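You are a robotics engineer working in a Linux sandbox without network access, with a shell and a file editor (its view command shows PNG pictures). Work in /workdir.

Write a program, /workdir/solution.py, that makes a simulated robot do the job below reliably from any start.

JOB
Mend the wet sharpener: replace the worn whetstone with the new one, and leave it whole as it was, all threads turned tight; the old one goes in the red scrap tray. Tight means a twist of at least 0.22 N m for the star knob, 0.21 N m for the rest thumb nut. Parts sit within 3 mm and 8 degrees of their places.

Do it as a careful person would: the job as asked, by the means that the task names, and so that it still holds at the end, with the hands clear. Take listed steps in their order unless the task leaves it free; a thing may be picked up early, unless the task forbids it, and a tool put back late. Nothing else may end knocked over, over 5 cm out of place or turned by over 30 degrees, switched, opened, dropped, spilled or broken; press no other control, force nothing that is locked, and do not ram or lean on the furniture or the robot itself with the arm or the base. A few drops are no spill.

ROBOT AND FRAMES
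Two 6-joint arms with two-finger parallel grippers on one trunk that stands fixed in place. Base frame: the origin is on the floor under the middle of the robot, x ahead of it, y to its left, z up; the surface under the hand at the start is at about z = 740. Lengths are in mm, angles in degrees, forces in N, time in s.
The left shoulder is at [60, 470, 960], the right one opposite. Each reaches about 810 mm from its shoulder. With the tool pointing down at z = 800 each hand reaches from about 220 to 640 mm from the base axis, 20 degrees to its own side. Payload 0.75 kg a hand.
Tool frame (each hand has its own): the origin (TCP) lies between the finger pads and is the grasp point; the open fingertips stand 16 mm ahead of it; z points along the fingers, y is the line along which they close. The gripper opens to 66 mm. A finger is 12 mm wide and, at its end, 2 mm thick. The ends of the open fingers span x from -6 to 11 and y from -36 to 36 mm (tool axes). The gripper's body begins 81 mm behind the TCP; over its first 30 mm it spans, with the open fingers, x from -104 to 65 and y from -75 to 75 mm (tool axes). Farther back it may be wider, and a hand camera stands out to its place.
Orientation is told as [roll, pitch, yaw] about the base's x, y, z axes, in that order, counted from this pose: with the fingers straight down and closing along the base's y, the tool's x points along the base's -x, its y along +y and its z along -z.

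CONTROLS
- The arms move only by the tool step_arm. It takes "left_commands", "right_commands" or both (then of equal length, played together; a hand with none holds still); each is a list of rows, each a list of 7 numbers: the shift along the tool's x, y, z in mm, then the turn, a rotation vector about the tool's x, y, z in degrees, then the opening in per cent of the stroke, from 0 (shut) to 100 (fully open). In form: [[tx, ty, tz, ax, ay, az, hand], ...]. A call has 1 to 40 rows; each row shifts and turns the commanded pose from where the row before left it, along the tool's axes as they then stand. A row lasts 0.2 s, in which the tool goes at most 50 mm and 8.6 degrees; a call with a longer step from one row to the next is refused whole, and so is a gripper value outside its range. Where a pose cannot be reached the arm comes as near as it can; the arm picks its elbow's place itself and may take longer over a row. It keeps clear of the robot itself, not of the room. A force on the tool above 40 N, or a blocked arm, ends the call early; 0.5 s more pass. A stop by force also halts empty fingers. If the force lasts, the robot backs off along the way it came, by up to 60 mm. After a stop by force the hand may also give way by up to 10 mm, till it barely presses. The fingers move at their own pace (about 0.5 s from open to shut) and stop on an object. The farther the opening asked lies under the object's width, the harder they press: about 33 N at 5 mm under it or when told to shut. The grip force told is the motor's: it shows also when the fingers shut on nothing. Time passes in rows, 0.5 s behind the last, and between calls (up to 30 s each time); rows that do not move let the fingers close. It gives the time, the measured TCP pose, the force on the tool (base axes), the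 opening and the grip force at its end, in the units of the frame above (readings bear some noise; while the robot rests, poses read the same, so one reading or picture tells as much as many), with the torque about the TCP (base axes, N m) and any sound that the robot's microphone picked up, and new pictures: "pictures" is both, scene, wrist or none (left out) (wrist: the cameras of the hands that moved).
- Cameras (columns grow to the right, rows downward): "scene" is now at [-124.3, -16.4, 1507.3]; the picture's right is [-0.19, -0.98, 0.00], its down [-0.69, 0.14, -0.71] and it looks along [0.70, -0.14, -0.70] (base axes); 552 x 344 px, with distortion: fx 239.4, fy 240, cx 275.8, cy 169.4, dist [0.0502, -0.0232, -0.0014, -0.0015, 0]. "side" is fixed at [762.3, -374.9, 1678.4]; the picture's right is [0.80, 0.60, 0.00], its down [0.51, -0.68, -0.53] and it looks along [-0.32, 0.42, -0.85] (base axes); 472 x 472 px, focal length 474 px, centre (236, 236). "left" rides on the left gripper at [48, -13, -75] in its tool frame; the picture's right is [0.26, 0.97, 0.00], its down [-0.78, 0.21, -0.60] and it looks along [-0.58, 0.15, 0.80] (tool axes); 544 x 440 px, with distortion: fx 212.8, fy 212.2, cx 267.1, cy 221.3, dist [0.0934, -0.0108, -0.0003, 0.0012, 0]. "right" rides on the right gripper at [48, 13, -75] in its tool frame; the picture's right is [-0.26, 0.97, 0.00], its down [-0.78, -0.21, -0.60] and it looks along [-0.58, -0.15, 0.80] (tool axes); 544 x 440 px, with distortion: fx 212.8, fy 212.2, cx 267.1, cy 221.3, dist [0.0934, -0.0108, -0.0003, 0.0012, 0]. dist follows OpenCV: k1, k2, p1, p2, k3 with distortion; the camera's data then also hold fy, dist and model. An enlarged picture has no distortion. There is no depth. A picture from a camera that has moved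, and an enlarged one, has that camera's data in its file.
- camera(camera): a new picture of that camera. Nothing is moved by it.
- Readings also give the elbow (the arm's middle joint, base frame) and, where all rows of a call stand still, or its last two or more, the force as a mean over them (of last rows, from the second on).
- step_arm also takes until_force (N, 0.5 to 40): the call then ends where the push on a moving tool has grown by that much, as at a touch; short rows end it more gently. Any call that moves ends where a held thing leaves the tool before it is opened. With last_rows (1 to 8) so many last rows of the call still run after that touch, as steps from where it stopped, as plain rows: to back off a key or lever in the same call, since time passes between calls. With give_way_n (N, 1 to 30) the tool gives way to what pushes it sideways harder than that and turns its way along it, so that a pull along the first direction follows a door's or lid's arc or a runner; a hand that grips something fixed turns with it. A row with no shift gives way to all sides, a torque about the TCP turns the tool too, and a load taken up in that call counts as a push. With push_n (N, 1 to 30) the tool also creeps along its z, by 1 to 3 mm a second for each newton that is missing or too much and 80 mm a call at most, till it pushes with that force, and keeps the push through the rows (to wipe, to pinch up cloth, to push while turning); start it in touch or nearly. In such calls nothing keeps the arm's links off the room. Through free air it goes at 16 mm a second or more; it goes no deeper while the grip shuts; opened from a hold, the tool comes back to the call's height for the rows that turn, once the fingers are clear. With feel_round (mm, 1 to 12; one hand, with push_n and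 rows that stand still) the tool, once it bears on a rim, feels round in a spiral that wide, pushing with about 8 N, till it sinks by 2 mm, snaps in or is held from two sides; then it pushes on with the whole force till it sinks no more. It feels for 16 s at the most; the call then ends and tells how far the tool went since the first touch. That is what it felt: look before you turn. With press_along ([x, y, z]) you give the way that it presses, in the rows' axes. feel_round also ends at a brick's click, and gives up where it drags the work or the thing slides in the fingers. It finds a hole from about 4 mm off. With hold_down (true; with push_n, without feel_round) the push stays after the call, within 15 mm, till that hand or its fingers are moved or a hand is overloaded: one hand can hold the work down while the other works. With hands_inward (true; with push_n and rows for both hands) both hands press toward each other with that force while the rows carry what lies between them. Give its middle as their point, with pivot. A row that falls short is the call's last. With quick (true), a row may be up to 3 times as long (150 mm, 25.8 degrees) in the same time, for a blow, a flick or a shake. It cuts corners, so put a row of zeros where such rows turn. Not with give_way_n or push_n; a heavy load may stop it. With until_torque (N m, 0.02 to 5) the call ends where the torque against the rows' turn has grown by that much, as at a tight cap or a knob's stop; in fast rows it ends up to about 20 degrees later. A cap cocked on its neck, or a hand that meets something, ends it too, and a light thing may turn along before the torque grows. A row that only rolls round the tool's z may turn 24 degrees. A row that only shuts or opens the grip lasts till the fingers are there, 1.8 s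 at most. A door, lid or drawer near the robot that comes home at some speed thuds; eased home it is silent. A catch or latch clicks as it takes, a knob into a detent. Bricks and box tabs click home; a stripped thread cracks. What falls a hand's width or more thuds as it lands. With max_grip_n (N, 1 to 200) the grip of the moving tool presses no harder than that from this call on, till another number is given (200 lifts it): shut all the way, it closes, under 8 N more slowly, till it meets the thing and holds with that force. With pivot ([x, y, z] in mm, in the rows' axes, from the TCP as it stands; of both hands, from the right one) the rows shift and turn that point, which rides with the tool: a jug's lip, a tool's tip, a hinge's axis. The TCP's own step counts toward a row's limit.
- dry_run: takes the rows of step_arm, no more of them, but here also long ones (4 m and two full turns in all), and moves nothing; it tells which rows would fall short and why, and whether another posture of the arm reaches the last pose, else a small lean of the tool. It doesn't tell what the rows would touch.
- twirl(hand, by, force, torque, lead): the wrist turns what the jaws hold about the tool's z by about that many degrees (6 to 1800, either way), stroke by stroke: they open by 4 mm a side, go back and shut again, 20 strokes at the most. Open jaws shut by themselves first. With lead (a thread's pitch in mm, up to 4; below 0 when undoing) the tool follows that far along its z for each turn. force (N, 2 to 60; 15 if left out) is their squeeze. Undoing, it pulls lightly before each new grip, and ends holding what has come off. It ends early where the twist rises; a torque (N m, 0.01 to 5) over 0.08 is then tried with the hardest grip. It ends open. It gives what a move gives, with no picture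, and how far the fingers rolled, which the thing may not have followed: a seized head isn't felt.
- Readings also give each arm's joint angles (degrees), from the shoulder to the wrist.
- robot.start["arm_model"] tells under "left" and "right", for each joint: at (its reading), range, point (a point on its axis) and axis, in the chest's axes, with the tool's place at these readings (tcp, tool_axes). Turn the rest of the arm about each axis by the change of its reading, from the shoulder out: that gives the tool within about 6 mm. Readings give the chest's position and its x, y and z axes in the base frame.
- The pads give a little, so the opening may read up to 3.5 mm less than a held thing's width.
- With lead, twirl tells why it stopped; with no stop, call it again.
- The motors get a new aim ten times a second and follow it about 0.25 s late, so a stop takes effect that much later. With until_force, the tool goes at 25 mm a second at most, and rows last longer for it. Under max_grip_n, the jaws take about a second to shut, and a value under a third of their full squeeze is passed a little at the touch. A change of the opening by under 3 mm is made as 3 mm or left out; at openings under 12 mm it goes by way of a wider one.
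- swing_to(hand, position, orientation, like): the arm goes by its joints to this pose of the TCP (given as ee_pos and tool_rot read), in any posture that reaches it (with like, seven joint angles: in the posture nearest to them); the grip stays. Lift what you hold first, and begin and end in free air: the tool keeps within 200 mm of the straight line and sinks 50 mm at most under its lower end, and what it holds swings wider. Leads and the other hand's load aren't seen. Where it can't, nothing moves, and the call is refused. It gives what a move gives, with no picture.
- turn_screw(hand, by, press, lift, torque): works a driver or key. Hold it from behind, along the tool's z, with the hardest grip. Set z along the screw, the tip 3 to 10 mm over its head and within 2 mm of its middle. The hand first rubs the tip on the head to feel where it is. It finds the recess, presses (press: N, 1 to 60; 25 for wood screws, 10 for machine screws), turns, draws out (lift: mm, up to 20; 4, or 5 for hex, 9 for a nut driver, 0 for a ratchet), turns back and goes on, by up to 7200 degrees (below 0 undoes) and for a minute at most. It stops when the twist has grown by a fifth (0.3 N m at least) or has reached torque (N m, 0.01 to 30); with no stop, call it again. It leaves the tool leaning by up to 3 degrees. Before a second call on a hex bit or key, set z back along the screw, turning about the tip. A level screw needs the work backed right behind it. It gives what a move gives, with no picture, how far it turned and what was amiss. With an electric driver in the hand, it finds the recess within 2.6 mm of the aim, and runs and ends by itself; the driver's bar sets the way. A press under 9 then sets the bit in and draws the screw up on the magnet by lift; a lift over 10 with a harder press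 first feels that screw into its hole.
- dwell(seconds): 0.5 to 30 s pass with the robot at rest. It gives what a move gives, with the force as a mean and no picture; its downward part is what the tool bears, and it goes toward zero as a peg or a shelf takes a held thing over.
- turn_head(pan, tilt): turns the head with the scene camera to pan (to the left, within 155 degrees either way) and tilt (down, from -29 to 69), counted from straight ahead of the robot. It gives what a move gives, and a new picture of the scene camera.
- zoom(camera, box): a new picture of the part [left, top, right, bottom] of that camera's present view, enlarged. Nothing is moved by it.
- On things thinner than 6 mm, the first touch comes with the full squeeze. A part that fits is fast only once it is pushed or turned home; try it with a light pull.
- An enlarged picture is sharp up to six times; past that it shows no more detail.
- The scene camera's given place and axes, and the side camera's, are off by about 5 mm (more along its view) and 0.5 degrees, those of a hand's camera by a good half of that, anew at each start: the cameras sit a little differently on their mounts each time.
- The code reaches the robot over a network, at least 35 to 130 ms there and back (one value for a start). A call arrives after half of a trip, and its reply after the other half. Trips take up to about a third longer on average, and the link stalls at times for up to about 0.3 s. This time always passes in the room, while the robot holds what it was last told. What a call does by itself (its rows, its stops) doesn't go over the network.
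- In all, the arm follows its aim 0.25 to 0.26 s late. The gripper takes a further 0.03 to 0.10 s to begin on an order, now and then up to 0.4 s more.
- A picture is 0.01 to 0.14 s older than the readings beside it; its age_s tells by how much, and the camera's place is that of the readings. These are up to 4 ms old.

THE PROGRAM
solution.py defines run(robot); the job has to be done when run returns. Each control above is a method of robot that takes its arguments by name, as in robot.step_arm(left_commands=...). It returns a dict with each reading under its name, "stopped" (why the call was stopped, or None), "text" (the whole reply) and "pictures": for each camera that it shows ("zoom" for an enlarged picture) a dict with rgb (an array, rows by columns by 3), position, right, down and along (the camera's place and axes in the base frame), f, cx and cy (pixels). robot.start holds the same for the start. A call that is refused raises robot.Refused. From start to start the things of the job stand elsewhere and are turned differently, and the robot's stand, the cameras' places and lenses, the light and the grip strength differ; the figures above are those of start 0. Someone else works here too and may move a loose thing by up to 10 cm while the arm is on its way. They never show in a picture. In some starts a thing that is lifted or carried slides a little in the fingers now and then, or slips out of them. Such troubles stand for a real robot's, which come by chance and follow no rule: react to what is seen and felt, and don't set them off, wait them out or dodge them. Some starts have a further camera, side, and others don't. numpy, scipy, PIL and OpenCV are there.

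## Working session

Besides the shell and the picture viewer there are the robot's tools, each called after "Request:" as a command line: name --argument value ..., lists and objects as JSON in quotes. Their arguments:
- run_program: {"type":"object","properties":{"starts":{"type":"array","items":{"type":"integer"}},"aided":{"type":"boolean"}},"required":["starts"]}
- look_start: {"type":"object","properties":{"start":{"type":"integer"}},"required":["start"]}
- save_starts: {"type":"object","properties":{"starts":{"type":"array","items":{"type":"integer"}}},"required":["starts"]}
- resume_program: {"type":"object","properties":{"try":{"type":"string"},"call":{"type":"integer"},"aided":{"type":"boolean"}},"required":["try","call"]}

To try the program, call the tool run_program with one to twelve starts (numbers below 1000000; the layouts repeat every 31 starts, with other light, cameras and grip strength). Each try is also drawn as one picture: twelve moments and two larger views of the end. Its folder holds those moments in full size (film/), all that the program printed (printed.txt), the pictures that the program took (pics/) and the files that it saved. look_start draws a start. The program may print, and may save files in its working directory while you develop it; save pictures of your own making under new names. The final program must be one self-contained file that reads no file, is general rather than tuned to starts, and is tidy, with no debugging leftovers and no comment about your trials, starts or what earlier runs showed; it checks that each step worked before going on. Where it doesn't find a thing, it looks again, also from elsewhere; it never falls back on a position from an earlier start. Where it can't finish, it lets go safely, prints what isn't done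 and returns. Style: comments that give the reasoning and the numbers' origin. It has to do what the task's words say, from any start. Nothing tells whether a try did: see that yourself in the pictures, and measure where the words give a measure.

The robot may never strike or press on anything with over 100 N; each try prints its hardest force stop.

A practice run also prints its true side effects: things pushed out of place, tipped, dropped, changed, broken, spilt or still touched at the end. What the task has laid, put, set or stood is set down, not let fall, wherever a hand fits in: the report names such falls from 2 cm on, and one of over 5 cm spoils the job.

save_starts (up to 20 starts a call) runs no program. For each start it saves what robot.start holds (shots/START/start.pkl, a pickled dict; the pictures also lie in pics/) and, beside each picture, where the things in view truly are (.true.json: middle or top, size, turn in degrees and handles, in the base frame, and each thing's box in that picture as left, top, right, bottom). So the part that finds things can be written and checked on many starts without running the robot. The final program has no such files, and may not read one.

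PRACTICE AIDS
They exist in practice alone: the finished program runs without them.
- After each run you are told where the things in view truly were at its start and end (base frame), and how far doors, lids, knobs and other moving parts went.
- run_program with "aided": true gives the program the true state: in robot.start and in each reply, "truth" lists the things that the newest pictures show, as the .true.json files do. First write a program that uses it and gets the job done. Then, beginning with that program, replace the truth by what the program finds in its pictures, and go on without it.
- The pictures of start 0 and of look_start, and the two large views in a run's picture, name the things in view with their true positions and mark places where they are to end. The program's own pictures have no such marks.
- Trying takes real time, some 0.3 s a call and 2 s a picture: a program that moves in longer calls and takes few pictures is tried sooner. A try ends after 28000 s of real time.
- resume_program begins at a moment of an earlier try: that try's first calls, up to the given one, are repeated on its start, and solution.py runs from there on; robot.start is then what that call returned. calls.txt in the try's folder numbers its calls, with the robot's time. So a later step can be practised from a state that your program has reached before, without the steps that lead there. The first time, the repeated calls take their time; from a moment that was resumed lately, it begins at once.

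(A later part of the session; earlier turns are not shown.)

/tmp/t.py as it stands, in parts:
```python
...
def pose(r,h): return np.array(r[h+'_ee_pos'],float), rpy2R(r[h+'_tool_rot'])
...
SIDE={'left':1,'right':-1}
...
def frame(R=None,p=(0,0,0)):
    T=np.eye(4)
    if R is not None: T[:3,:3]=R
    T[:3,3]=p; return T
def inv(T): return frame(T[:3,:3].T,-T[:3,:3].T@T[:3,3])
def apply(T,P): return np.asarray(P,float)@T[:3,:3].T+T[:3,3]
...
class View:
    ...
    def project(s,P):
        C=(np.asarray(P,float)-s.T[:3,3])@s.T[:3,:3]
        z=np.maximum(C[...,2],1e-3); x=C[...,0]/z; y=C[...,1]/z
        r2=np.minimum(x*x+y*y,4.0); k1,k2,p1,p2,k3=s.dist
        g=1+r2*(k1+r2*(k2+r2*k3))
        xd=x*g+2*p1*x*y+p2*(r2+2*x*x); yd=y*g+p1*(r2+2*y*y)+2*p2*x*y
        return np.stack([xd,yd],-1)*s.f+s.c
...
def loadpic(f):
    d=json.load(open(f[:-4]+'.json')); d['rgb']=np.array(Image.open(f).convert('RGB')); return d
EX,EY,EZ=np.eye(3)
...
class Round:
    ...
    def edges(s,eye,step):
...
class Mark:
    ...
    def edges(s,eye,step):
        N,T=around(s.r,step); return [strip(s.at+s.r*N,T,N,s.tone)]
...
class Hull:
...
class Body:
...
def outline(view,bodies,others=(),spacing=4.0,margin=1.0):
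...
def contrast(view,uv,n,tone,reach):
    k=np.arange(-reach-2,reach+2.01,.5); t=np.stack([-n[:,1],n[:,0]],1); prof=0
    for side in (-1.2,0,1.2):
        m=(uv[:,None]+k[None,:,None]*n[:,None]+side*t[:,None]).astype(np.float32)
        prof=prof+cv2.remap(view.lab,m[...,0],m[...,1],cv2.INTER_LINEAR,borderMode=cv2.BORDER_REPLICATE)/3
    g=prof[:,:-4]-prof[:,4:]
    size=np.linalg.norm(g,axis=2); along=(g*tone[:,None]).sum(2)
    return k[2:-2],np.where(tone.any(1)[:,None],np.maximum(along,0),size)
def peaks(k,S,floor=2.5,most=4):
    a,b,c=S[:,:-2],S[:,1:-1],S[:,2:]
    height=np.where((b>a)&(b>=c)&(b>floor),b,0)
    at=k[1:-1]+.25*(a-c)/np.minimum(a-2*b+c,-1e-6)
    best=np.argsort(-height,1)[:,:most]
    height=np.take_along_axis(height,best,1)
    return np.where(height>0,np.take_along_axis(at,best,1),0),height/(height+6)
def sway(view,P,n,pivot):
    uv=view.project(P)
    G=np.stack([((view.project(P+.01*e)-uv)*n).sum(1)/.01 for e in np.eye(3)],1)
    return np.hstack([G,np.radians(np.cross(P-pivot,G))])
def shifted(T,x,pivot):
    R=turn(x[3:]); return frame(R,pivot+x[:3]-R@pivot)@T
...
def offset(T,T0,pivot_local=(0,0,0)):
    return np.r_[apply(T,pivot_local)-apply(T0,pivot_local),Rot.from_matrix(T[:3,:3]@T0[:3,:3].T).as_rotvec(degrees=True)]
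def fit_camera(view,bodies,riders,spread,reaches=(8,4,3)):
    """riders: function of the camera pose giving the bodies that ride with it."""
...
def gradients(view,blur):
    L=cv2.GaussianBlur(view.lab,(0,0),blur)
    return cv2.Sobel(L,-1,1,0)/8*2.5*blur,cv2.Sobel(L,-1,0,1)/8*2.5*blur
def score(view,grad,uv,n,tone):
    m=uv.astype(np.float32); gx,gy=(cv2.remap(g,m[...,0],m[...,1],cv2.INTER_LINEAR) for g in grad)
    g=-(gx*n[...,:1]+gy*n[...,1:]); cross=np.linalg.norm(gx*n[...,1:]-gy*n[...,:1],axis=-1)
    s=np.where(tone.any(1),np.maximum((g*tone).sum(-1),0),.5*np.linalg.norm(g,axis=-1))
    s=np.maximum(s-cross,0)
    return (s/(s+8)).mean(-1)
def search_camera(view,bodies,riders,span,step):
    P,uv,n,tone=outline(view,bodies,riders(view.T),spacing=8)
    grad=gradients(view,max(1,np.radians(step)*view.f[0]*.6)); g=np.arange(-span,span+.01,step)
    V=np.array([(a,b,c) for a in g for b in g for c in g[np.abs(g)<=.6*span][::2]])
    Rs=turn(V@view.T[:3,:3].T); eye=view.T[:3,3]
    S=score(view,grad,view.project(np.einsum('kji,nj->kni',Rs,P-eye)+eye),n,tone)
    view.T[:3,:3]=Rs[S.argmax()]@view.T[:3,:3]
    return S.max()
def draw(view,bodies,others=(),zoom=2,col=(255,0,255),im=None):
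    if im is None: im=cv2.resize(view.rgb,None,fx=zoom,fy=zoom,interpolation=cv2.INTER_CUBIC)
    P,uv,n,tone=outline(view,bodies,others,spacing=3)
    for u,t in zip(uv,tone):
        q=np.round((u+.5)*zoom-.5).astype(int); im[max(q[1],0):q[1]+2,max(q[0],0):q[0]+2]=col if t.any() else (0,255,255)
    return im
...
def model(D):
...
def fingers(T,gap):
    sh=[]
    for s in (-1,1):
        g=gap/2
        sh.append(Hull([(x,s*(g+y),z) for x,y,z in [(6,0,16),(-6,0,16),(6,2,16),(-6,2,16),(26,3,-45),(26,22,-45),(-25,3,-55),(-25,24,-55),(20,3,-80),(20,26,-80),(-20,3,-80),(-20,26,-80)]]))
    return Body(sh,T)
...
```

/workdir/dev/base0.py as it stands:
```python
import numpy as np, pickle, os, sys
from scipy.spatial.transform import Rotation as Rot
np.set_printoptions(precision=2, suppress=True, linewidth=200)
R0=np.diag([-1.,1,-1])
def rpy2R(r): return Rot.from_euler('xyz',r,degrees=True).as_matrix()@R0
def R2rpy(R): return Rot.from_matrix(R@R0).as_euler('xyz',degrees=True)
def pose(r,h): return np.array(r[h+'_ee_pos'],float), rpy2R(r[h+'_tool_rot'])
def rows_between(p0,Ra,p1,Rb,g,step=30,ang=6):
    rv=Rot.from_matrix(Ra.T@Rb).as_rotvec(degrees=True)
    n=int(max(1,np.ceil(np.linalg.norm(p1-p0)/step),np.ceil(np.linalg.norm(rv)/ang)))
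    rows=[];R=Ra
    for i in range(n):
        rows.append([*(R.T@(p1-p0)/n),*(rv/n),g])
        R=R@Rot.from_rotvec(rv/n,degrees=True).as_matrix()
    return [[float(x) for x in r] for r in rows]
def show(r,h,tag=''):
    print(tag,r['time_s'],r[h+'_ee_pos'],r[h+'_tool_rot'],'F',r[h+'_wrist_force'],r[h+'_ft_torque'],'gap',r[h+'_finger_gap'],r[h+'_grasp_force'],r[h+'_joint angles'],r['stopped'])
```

View /workdir/v/a.png

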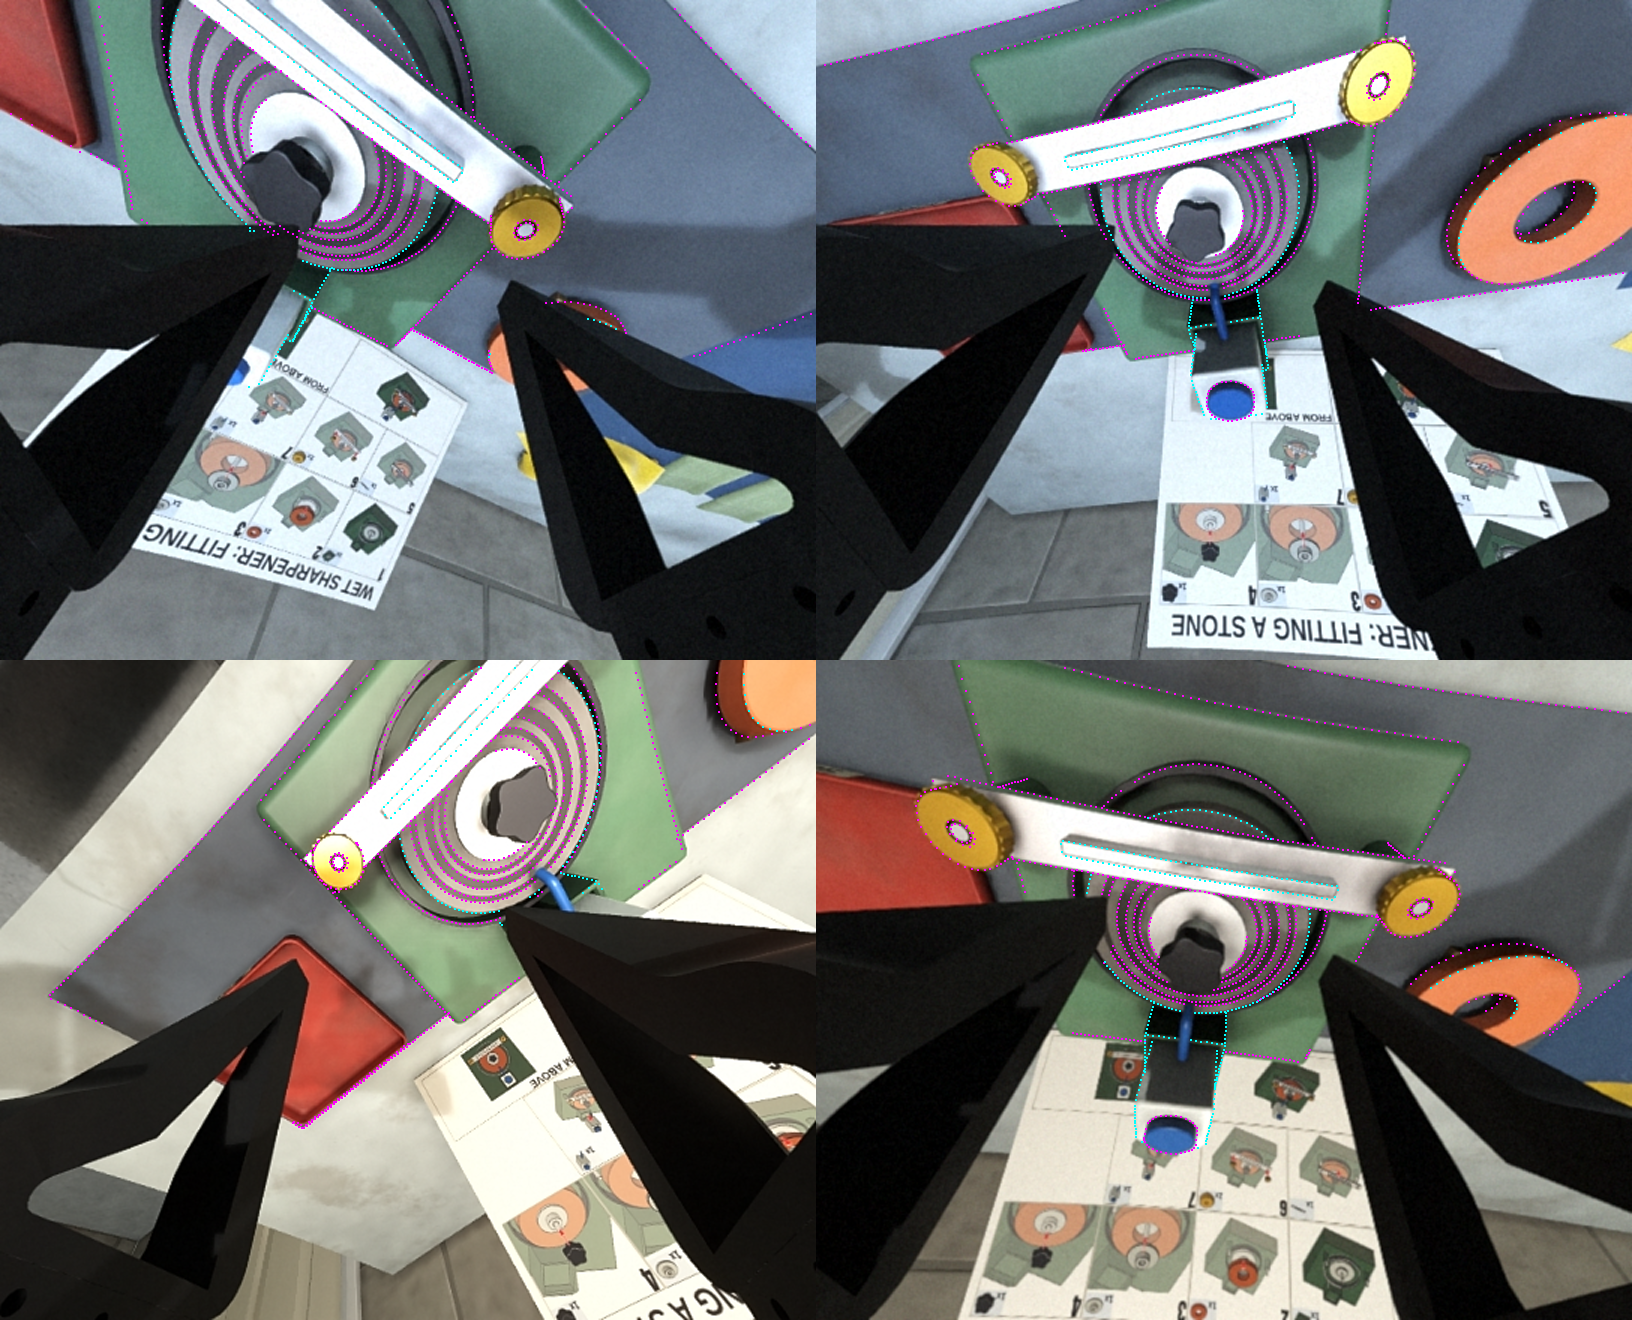

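```bash
cd /workdir; cat > dev/ba.py <<'E'
def raw(view,bodies,steps=None,spacing=4.0):
    eye=view.T[:3,3]; rows=[]; new=[]; i=0
    for b in bodies:
        e=apply(inv(b.T),eye); R=b.T[:3,:3]
        for sh in b.shapes:
            if steps is None:
                mid=sh.points.mean(0) if isinstance(sh,Hull) else (sh.lo+sh.hi)/2 if isinstance(sh,Block) else sh.at+getattr(sh,'z1',0)*EZ
                step=spacing*np.linalg.norm(e-mid)/view.f[0]
            else: step=steps[i]
            i+=1; new.append(step)
            for E in sh.edges(e,step): rows.append(apply(b.T,E[:,:3]))
    return np.vstack(rows),new
from scipy.spatial import cKDTree
def bundle(D,free,groups,reach=3,iters=3,prior=3.0,pose_sd=(30,)*3+(10,)*3,verbose=True):
    """groups: list of (views, build(D)->bodies, others(view)->bodies); the views of a group share a pose"""
    D=dict(D); D0=dict(D); m=len(free)
    for it in range(iters):
        blocks=[]
        for views,build,others in groups:
            B=build(D); Js=[];ats=[];ws=[];Ds=[]
            Bs=[build({**D,k:D[k]+1e-4}) for k in free]
            piv=views[0].T[:3,3].copy()
            for v in views:
                P,uv,n,tone=outline(v,B,others(v))
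                if len(P)==0: continue
                A,steps=raw(v,B); idx=cKDTree(A).query(P)[1]
                rr=int(round(reach*max(1,(v.f[0]/np.linalg.norm(P-piv,axis=1).mean())/1.2)))
                at,w=peaks(*contrast(v,uv,n,tone,rr))
                JD=np.zeros((len(P),m))
                for j,Bk in enumerate(Bs):
                    A2,_=raw(v,Bk,steps)
                    if A2.shape==A.shape: JD[:,j]=np.clip(((v.project(A2[idx])-uv)*n).sum(1)/1e-4,-30,30)
                sc=reach/rr
                Js.append(-sway(v,P,n,piv)*sc);ats.append(at*sc);ws.append(w);Ds.append(JD*sc)
            blocks.append([np.vstack(Js),np.vstack(Ds),np.vstack(ats),np.vstack(ws),np.zeros(6),piv])
        y=np.zeros(m)
        for sigma in np.geomspace(reach/2,.5,10):
            H=np.eye(m)/prior**2; g=np.array([D0[k]-D[k] for k in free])/prior**2; keep=[]
            for J,JD,at,wt,x,_ in blocks:
                r=at-(J@x+JD@y)[:,None]; w=wt*np.exp(-.5*(r/sigma)**2); w=w/(w.sum(1,keepdims=True)+.15)/(4*sigma**2)
                W=w.sum(1); b=(w*at).sum(1)
                Ai=np.linalg.inv((J.T*W)@J+np.diag(1/np.square(pose_sd))); C=(J.T*W)@JD
                H+=(JD.T*W)@JD-C.T@Ai@C; g+=JD.T@b-C.T@Ai@(J.T@b); keep.append((Ai,C,J.T@b))
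            y=np.linalg.solve(H,g)
            for bl,(Ai,C,gb) in zip(blocks,keep): bl[4]=Ai@(gb-C@y)
        for k,d in zip(free,y): D[k]+=d
        for (views,_,_),bl in zip(groups,blocks):
            for v in views: v.T=shifted(v.T,bl[4],bl[5])
        res=np.concatenate([np.where(bl[3]>.3,np.abs(bl[2]-(bl[0]@bl[4]+bl[1]@y)[:,None]),9).min(1) for bl in blocks])
        if verbose: print('it',it,'median',np.median(res).round(3),'inl',(res<1).mean().round(3),'maxstep',np.abs(y).max().round(2),flush=True)
    sd=np.sqrt(np.diag(np.linalg.inv(H)))
    if verbose: print(', '.join(f'{k}={D[k]:.2f}({s:.2f})' for k,s in zip(free,sd)))
    return D
E
cat dev/base0.py dev/kin.py dev/vis0.py dev/vis1.py dev/model0.py dev/ba.py - > /tmp/t.py <<'E'
import glob
out=pickle.load(open('dev/fit0.pkl','rb'))
G=[]
def mk(K):
    def b(D):
        M=model(D); M.T=frame(None,[*K,752]); return [M]
    return b
for run,K,h,r,T,X,q in out[::3]:
    v=View(r['pictures'][h]); v.T=T
    G.append(([v],mk(K),lambda v,X=X:[fingers(v.T@X,66)]))
for fs in (['runs/003_start0/pics/00%d_zoom.png'%i for i in (1,2,3,4)],['runs/003_start0/pics/00%d_zoom.png'%i for i in (8,9)]+['runs/004_start0/pics/%03d_zoom.png'%i for i in (7,8,9,10)]):
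    vs=[View(loadpic(f)) for f in fs]; v=vs[0]; B=mk((415,50))(D)
    print(search_camera(v,B,lambda T:[],1,.1),fit_camera(v,B,lambda T:[],[5]*3+[1]*3,(12,8,4,3))[:2],offset(v.T,v.told))
    for u in vs: u.T=v.T.copy()
    G.append((vs,mk((415,50)),lambda v:[]))
free=[k for k in D if k not in ('py','bz0','ox0')]
D2=bundle(D,free,G,reach=4,iters=4)
pickle.dump(D2,open('dev/D.pkl','wb'))
B=mk((415,50))(D2)
ims=[draw(v,B,zoom=1.5)[:520,:700] for v in (G[-2][0][1],G[-2][0][2],G[-1][0][2],G[-1][0][3])]
ims=[draw(v,B,zoom=1.7)[:800,:800] for v in (G[-2][0][1],G[-2][0][2])]+[draw(v,B,zoom=1.7)[:800,:800] for v in (G[-1][0][2],G[-1][0][3])]
Image.fromarray(np.vstack([np.hstack(ims[:2]),np.hstack(ims[2:4])])).save('v/a.png')
E
time python3 /tmp/t.py
```

```text
0.4750034398037803 (np.float64(0.7944325481798715), np.int64(1113)) [-0.52 -2.19  9.04 -0.31  0.26  0.05]
0.5052681386842193 (np.float64(0.8899733806566105), np.int64(1003)) [ 3.47 -2.25 -2.7   0.42  0.03  0.36]
it 0 median 0.185 inl 0.891 maxstep 6.36
it 1 median 0.173 inl 0.909 maxstep 5.06
it 2 median 0.174 inl 0.907 maxstep 0.11
it 3 median 0.174 inl 0.907 maxstep 0.01
bx0=-99.53(0.05), bx1=148.97(0.13), by=119.49(0.06), bz1=75.59(0.14), bs=8.14(0.27), rr=79.87(0.04), ri=75.00(3.00), rz=90.70(0.09), pr=10.92(0.07), sx=113.96(0.08), sw=30.86(0.03), sz=114.51(0.10), si=27.00(3.00), st=64.63(0.03), g1=35.38(0.03), g2=38.50(0.03), g3=42.03(0.03), g4=47.90(0.03), g5=53.00(0.03), g6=56.90(0.03), fr=28.74(0.07), fz=109.20(0.24), hr=12.00(3.00), nr=13.27(0.04), nz=137.01(0.08), n1=4.46(0.04), n2=2.73(0.04), sz2=136.96(0.10), bw=12.58(0.03), bl=109.54(0.10), bz=121.14(0.11), ribl=59.76(0.12), ribw=2.85(0.02), ribz=132.61(0.08), ribx=-0.15(0.03), tw=24.93(0.08), tz=167.18(0.13), ts=3.91(0.34), cr=16.49(0.06), cz=175.21(0.13), tx=69.83(0.22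), ty=-274.69(0.22), th=93.12(0.51), tzz=21.99(1.04), tss=3.70(2.41), nx=84.57(0.08), ny=274.53(0.10), nb=25.04(0.06), ox1=179.25(0.13), oy=389.21(0.16), px=-46.77(0.04), tc=114.24(0.08)
real	0m27.288s
user	0m27.896s
sys	0m0.536s
```

View /workdir/v/a.png

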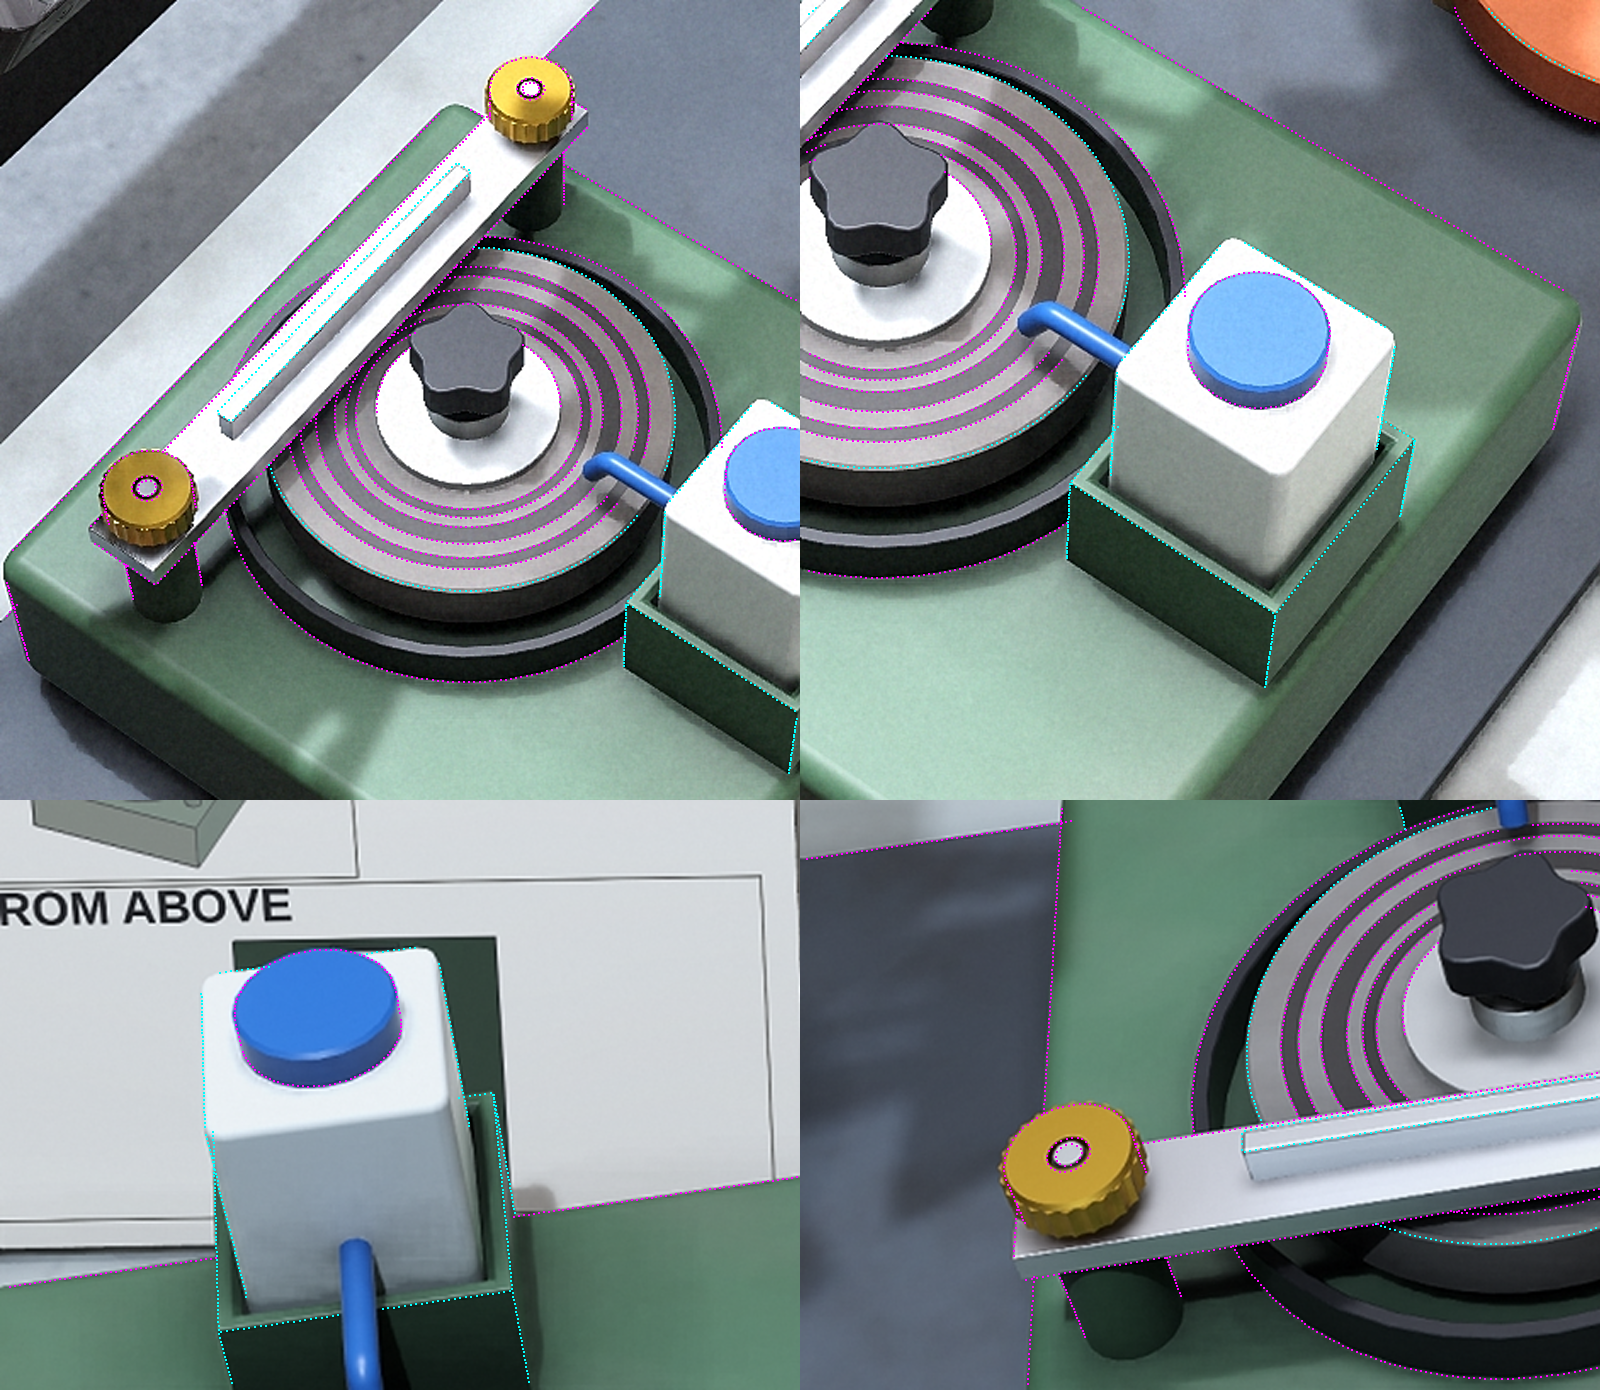

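```bash
cd /workdir; cat > dev/fing0.py <<'E'
F=dict(xa=5.5,xb=-5.5,ya=0,za=16,t=1.5,xa2=20,xb2=-18,y2=2,xc=20,yc=16)
def fing(F,gap,T=None):
    d=type('F',(),F); sh=[]
    for s in (-1,1):
        g=gap/2; V=lambda x,y,z:np.array([x,s*(g+y),z])
        A,B,A1,B1=V(d.xa,d.ya,d.za),V(d.xb,d.ya,d.za),V(d.xa,d.ya+d.t,d.za),V(d.xb,d.ya+d.t,d.za)
        A2,B2,C,C2=V(d.xa2,d.y2,-30),V(d.xb2,d.y2,-30),V(d.xc,d.yc,-30),V(d.xb2,d.yc,-30)
        sh.append(Hull([A,B,A1,B1,A2,B2,C,C2],[(A,B),(B,B2),(A1,A1+.6*(C-A1))]))
    return Body(sh,T)
def toolview(pic,r,h):
    v=View(pic); v.T=inv(frame(*pose(r,h)[::-1]))@v.T; v.told=v.T.copy(); return v
E
cat dev/base0.py dev/kin.py dev/vis0.py dev/vis1.py dev/fing0.py dev/ba.py - > /tmp/t.py <<'E'
log=pickle.load(open('runs/007_start0/log.pkl','rb'))
pts={0:[(420,74),(424,125),(74,160),(94,202)],1:[(374,86),(381,134),(112,151),(130,190)],2:[(326,99),(335,143),(154,141),(171,182)],3:[(283,109),(292,147),(194,131),(210,174)]}
from scipy.optimize import least_squares
vs=[toolview(z['pictures']['zoom'],z if 'right_ee_pos' in z else r,'right') for g,r,z in log[:5]]
gaps=[r['right_finger_gap'] for g,r,z in log[:5]]
for v in vs: print(v.T[:3,3],v.f,v.c,v.T[:3,2])
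def res(x):
    o=[]
    for i in range(4):
        g=gaps[i]/2+x[0]
        P=np.array([[x[1],g,x[3]],[x[2],g,x[3]],[x[1],-g,x[3]],[x[2],-g,x[3]]])+[0,x[4],0]
        o.append(vs[i].project(P)-pts[i])
    return np.ravel(o)
s=least_squares(res,[0,5,-5,16,0]); print(s.x,np.abs(s.fun).max())
F.update(ya=s.x[0],xa=s.x[1],xb=s.x[2],za=s.x[3])
for v in vs: v.T=vs[0].T.copy()
for v in vs: v.T[1,3]-=s.x[4]
G=[([v],lambda F,g=g:[fing(F,g)],lambda v:[]) for v,g in zip(vs[:4],gaps)]
F2=bundle(F,['xb','ya','t','xb2','y2','xc','yc'],G,reach=8,iters=3,pose_sd=(.01,)*6,prior=10)
F2=bundle(F2,['xa','za','xb','ya','t','xb2','y2','xc','yc'],G,reach=2,iters=3,pose_sd=(.01,)*6,prior=10)
print(F2)
ims=[draw(v,[fing(F2,g)],zoom=1.4) for v,g in zip(vs[:4],gaps)]
Image.fromarray(np.vstack([np.hstack(ims[:2]),np.hstack(ims[2:4])])).save('v/a.png')
pickle.dump(F2,open('dev/F.pkl','wb'))
E
time python3 /tmp/t.py
```

```text
[ 48.23  11.94 -73.9 ] [559.2 559.2] [252.4 236.1] [-0.58 -0.15  0.8 ]
[ 48.3   12.16 -73.76] [559.2 559.2] [252.4 236.1] [-0.58 -0.15  0.8 ]
[ 48.24  11.85 -74.  ] [559.2 559.2] [252.4 236.1] [-0.58 -0.15  0.8 ]
[ 48.36  12.13 -73.86] [559.2 559.2] [252.4 236.1] [-0.58 -0.15  0.8 ]
[ 48.44  11.95 -73.8 ] [559.2 559.2] [252.4 236.1] [-0.58 -0.15  0.8 ]
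[-0.07  6.24 -3.05 21.14 -1.76] 6.260332147855053
it 0 median 0.123 inl 0.998 maxstep 3.71
it 1 median 0.103 inl 0.999 maxstep 1.09
it 2 median 0.096 inl 0.999 maxstep 0.13
xb=-3.29(0.28), ya=-0.20(0.08), t=2.04(0.25), xb2=-19.97(0.37), y2=4.30(0.11), xc=17.88(0.51), yc=20.93(1.19)
it 0 median 0.084 inl 0.999 maxstep 1.1
it 1 median 0.08 inl 0.999 maxstep 0.04
it 2 median 0.077 inl 0.999 maxstep 0.04
xa=6.58(0.37), za=20.90(0.41), xb=-3.32(0.30), ya=-0.20(0.09), t=1.48(0.91), xb2=-20.16(0.39), y2=4.37(0.12), xc=17.38(0.79), yc=22.08(1.83)
{'xa': np.float64(6.5786072465648555), 'xb': np.float64(-3.32478693350188), 'ya': np.float64(-0.20395673742735393), 'za': np.float64(20.895014264831666), 't': np.float64(1.4782672126949234), 'xa2': 20, 'xb2': np.float64(-20.15593873809397), 'y2': np.float64(4.370052970711416), 'xc': np.float64(17.376144945095877), 'yc': np.float64(22.08433447346348)}
real	0m2.387s
user	0m2.395s
sys	0m0.120s
```

View /workdir/v/a.png

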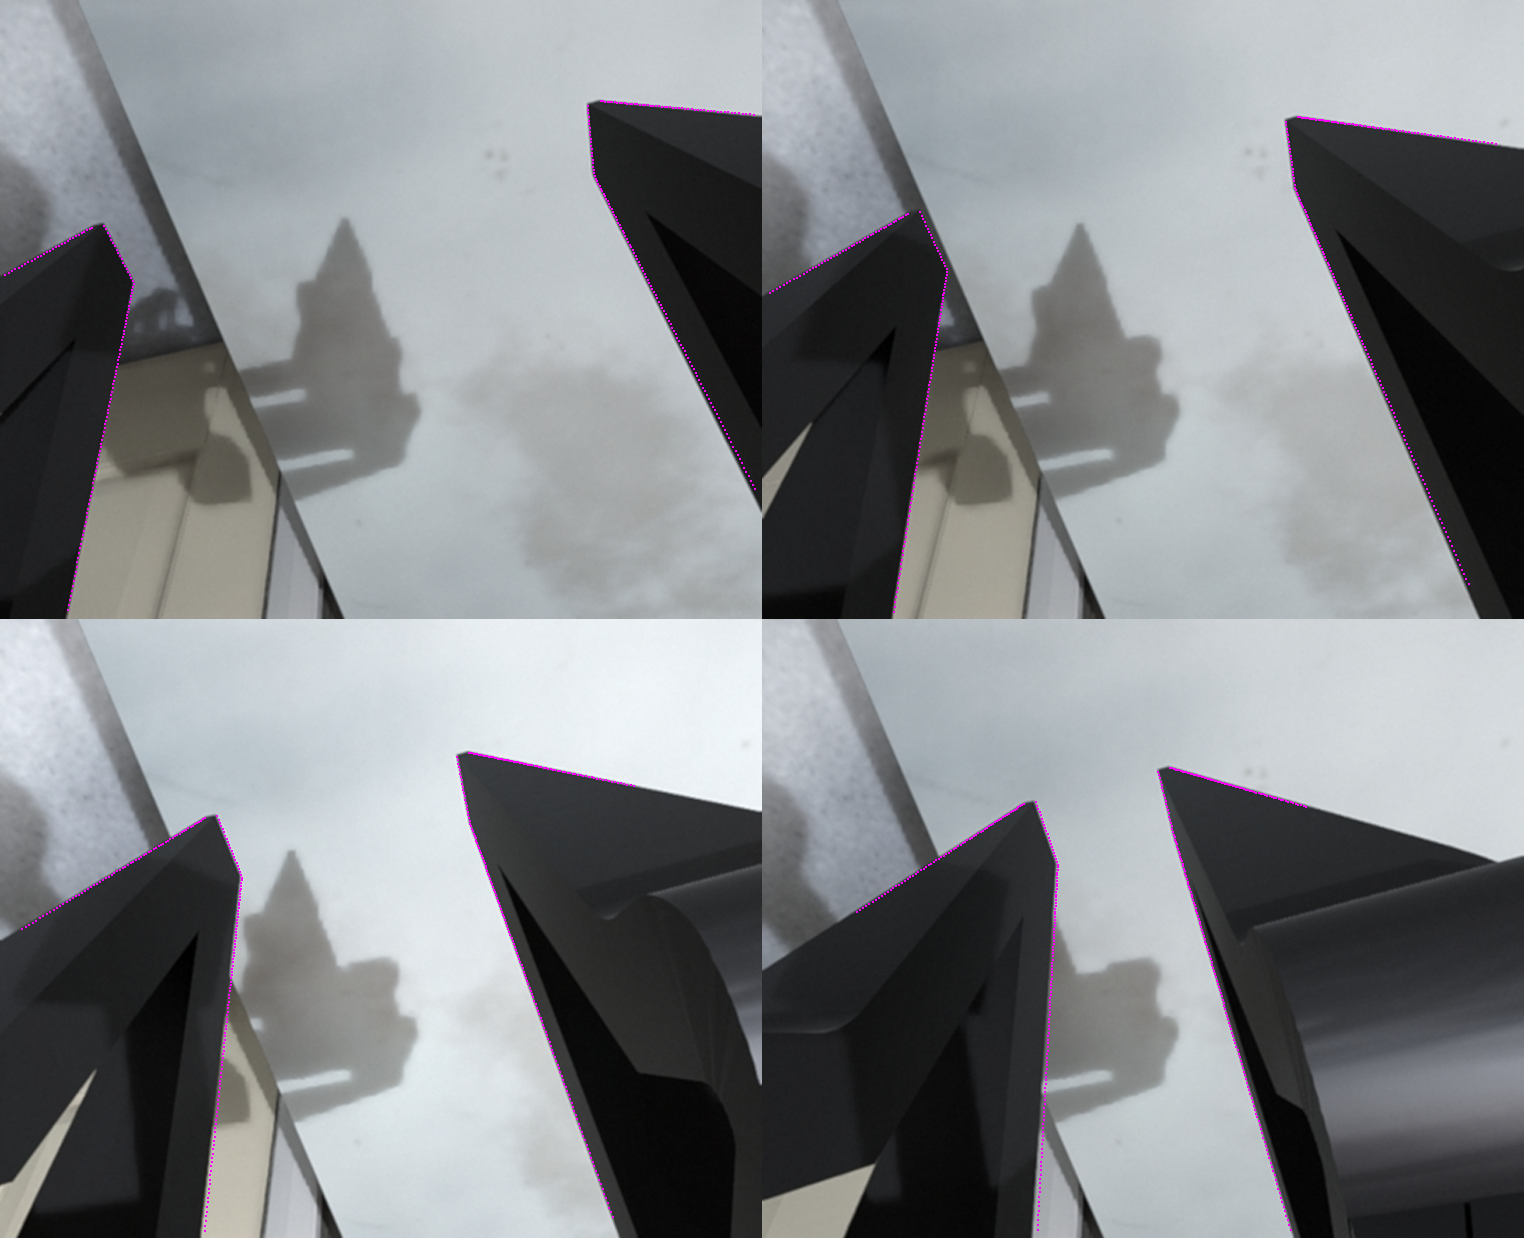

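```bash
cd /workdir; cat dev/base0.py dev/kin.py dev/vis0.py dev/vis1.py dev/fing0.py dev/ba.py - > /tmp/t.py <<'E'
F=pickle.load(open('dev/F.pkl','rb'))
dz=-4
for k in ('za',): F[k]+=dz
def search_mount(v,B):
    P,uv,n,tone=outline(v,B,spacing=3); grad=gradients(v,1.5)
    g=np.arange(-9,9.1,1.); V=np.array([(a,b,c) for a in g for b in g for c in g[::2]])
    S=score(v,grad,v.project(P[None]-V[:,None]),n,tone); v.T[:3,3]+=V[S.argmax()]
G=[];hs=[]
for s in range(40):
    r=pickle.load(open(f'shots/{s}/start.pkl','rb'))
    for h in SIDE:
        v=toolview(r['pictures'][h],r,h); B=[fing(F,66)]
        search_mount(v,B); q=fit_camera(v,B,lambda T:[],[5]*3+[.05]*3,(4,3))
        G.append(([v],lambda F:[fing(F,66)],lambda v:[])); hs.append(h)
        if s<6: print(s,h,q[:2],offset(v.T,v.told))
for h in SIDE:
    O=np.array([offset(g[0][0].T,g[0][0].told) for g,x in zip(G,hs) if x==h]); print(h,O.mean(0),O.std(0),np.abs(O).max(0))
    T=np.array([g[0][0].told for g,x in zip(G,hs) if x==h]); print(np.round(T.mean(0),4).tolist(),T.std(0)[:3,3])
F2=bundle(F,['xb','t','xb2','y2','xc','yc'],G,reach=2,iters=3,pose_sd=(3,)*3+(.01,)*3,prior=10)
for h in SIDE:
    O=np.array([offset(g[0][0].T,g[0][0].told) for g,x in zip(G,hs) if x==h]); print(h,O.mean(0),O.std(0),np.abs(O).max(0))
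print(F2)
ims=[draw(g[0][0],[fing(F2,66)],zoom=3)[350:850,400:1200] for g in G[:6]]
Image.fromarray(np.vstack([np.hstack(ims[:2]),np.hstack(ims[2:4]),np.hstack(ims[4:6])])).save('v/a.png')
pickle.dump(F2,open('dev/F2.pkl','wb'))
E
time python3 /tmp/t.py
```

```text
0 left (np.float64(0.9047619047619048), np.int64(95)) [-4.73 -0.94  1.96  0.01 -0.   -0.01]
0 right (np.float64(0.8181818181818182), np.int64(81)) [-0.26  1.85 -2.57  0.01 -0.   -0.01]
1 left (np.float64(0.9619047619047619), np.int64(101)) [-2.6   3.04  2.06  0.   -0.   -0.01]
1 right (np.float64(0.8807339449541285), np.int64(96)) [-4.43 -0.9   3.53 -0.01 -0.    0.01]
2 left (np.float64(0.9230769230769231), np.int64(96)) [ 0.26  1.19  2.83 -0.   -0.   -0.01]
2 right (np.float64(0.9223300970873787), np.int64(95)) [-3.44  1.87 -1.24 -0.   -0.01  0.  ]
3 left (np.float64(0.9047619047619048), np.int64(95)) [-2.88  0.91  2.53  0.01 -0.   -0.02]
3 right (np.float64(0.8828828828828829), np.int64(98)) [-5.63  0.66  4.86 -0.   -0.01  0.01]
4 left (np.float64(0.9619047619047619), np.int64(101)) [-2.51 -1.6   3.03 -0.   -0.01  0.  ]
4 right (np.float64(1.0), np.int64(105)) [ 1.14 -0.2   2.67 -0.   -0.    0.01]
5 left (np.float64(0.8666666666666667), np.int64(91)) [-3.77 -0.62  1.81 -0.01 -0.    0.02]
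5 right (np.float64(0.9326923076923077), np.int64(97)) [-0.06 -2.74  2.09 -0.01 -0.    0.01]
left [-2.56  0.42  4.05  0.   -0.   -0.  ] [1.75 1.91 2.36 0.01 0.   0.01] [7.99 4.54 9.95 0.02 0.01 0.02]
[[0.2557, -0.7757, -0.577, 48.1889], [0.9667, 0.2054, 0.1523, -12.7269], [0.0003, -0.5968, 0.8024, -75.7494], [0.0, 0.0, 0.0, 1.0]] [0.34 0.33 0.21]
right [-1.48 -0.02  1.62 -0.   -0.    0.  ] [2.12 1.62 2.6  0.01 0.   0.01] [6.35 3.49 8.22 0.02 0.01 0.02]
[[-0.2563, -0.7756, -0.5768, 48.2098], [0.9666, -0.2056, -0.1531, 12.7207], [0.0002, -0.5968, 0.8024, -73.9323], [0.0, 0.0, 0.0, 1.0]] [0.46 0.45 0.19]
it 0 median 0.081 inl 0.971 maxstep 1.49
it 1 median 0.08 inl 0.972 maxstep 0.5
it 2 median 0.078 inl 0.971 maxstep 0.13
xb=-2.84(0.18), t=3.05(0.56), xb2=-19.27(0.28), y2=4.28(0.12), xc=16.29(0.46), yc=22.60(1.07)
left [-2.21  0.4   3.16  0.   -0.   -0.01] [1.77 1.92 2.36 0.01 0.   0.01] [7.68 4.54 9.15 0.02 0.01 0.02]
right [-1.11 -0.    0.74 -0.   -0.    0.  ] [2.13 1.62 2.6  0.01 0.   0.01] [6.01 3.49 7.33 0.02 0.01 0.02]
{'xa': np.float64(6.5786072465648555), 'xb': np.float64(-2.8408468097880464), 'ya': np.float64(-0.20395673742735393), 'za': np.float64(16.895014264831666), 't': np.float64(3.0501665258004347), 'xa2': 20, 'xb2': np.float64(-19.26707078627618), 'y2': np.float64(4.275370768205913), 'xc': np.float64(16.294434480454587), 'yc': np.float64(22.599735156974134)}
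real	0m12.824s
user	0m11.824s
sys	0m1.630s
```

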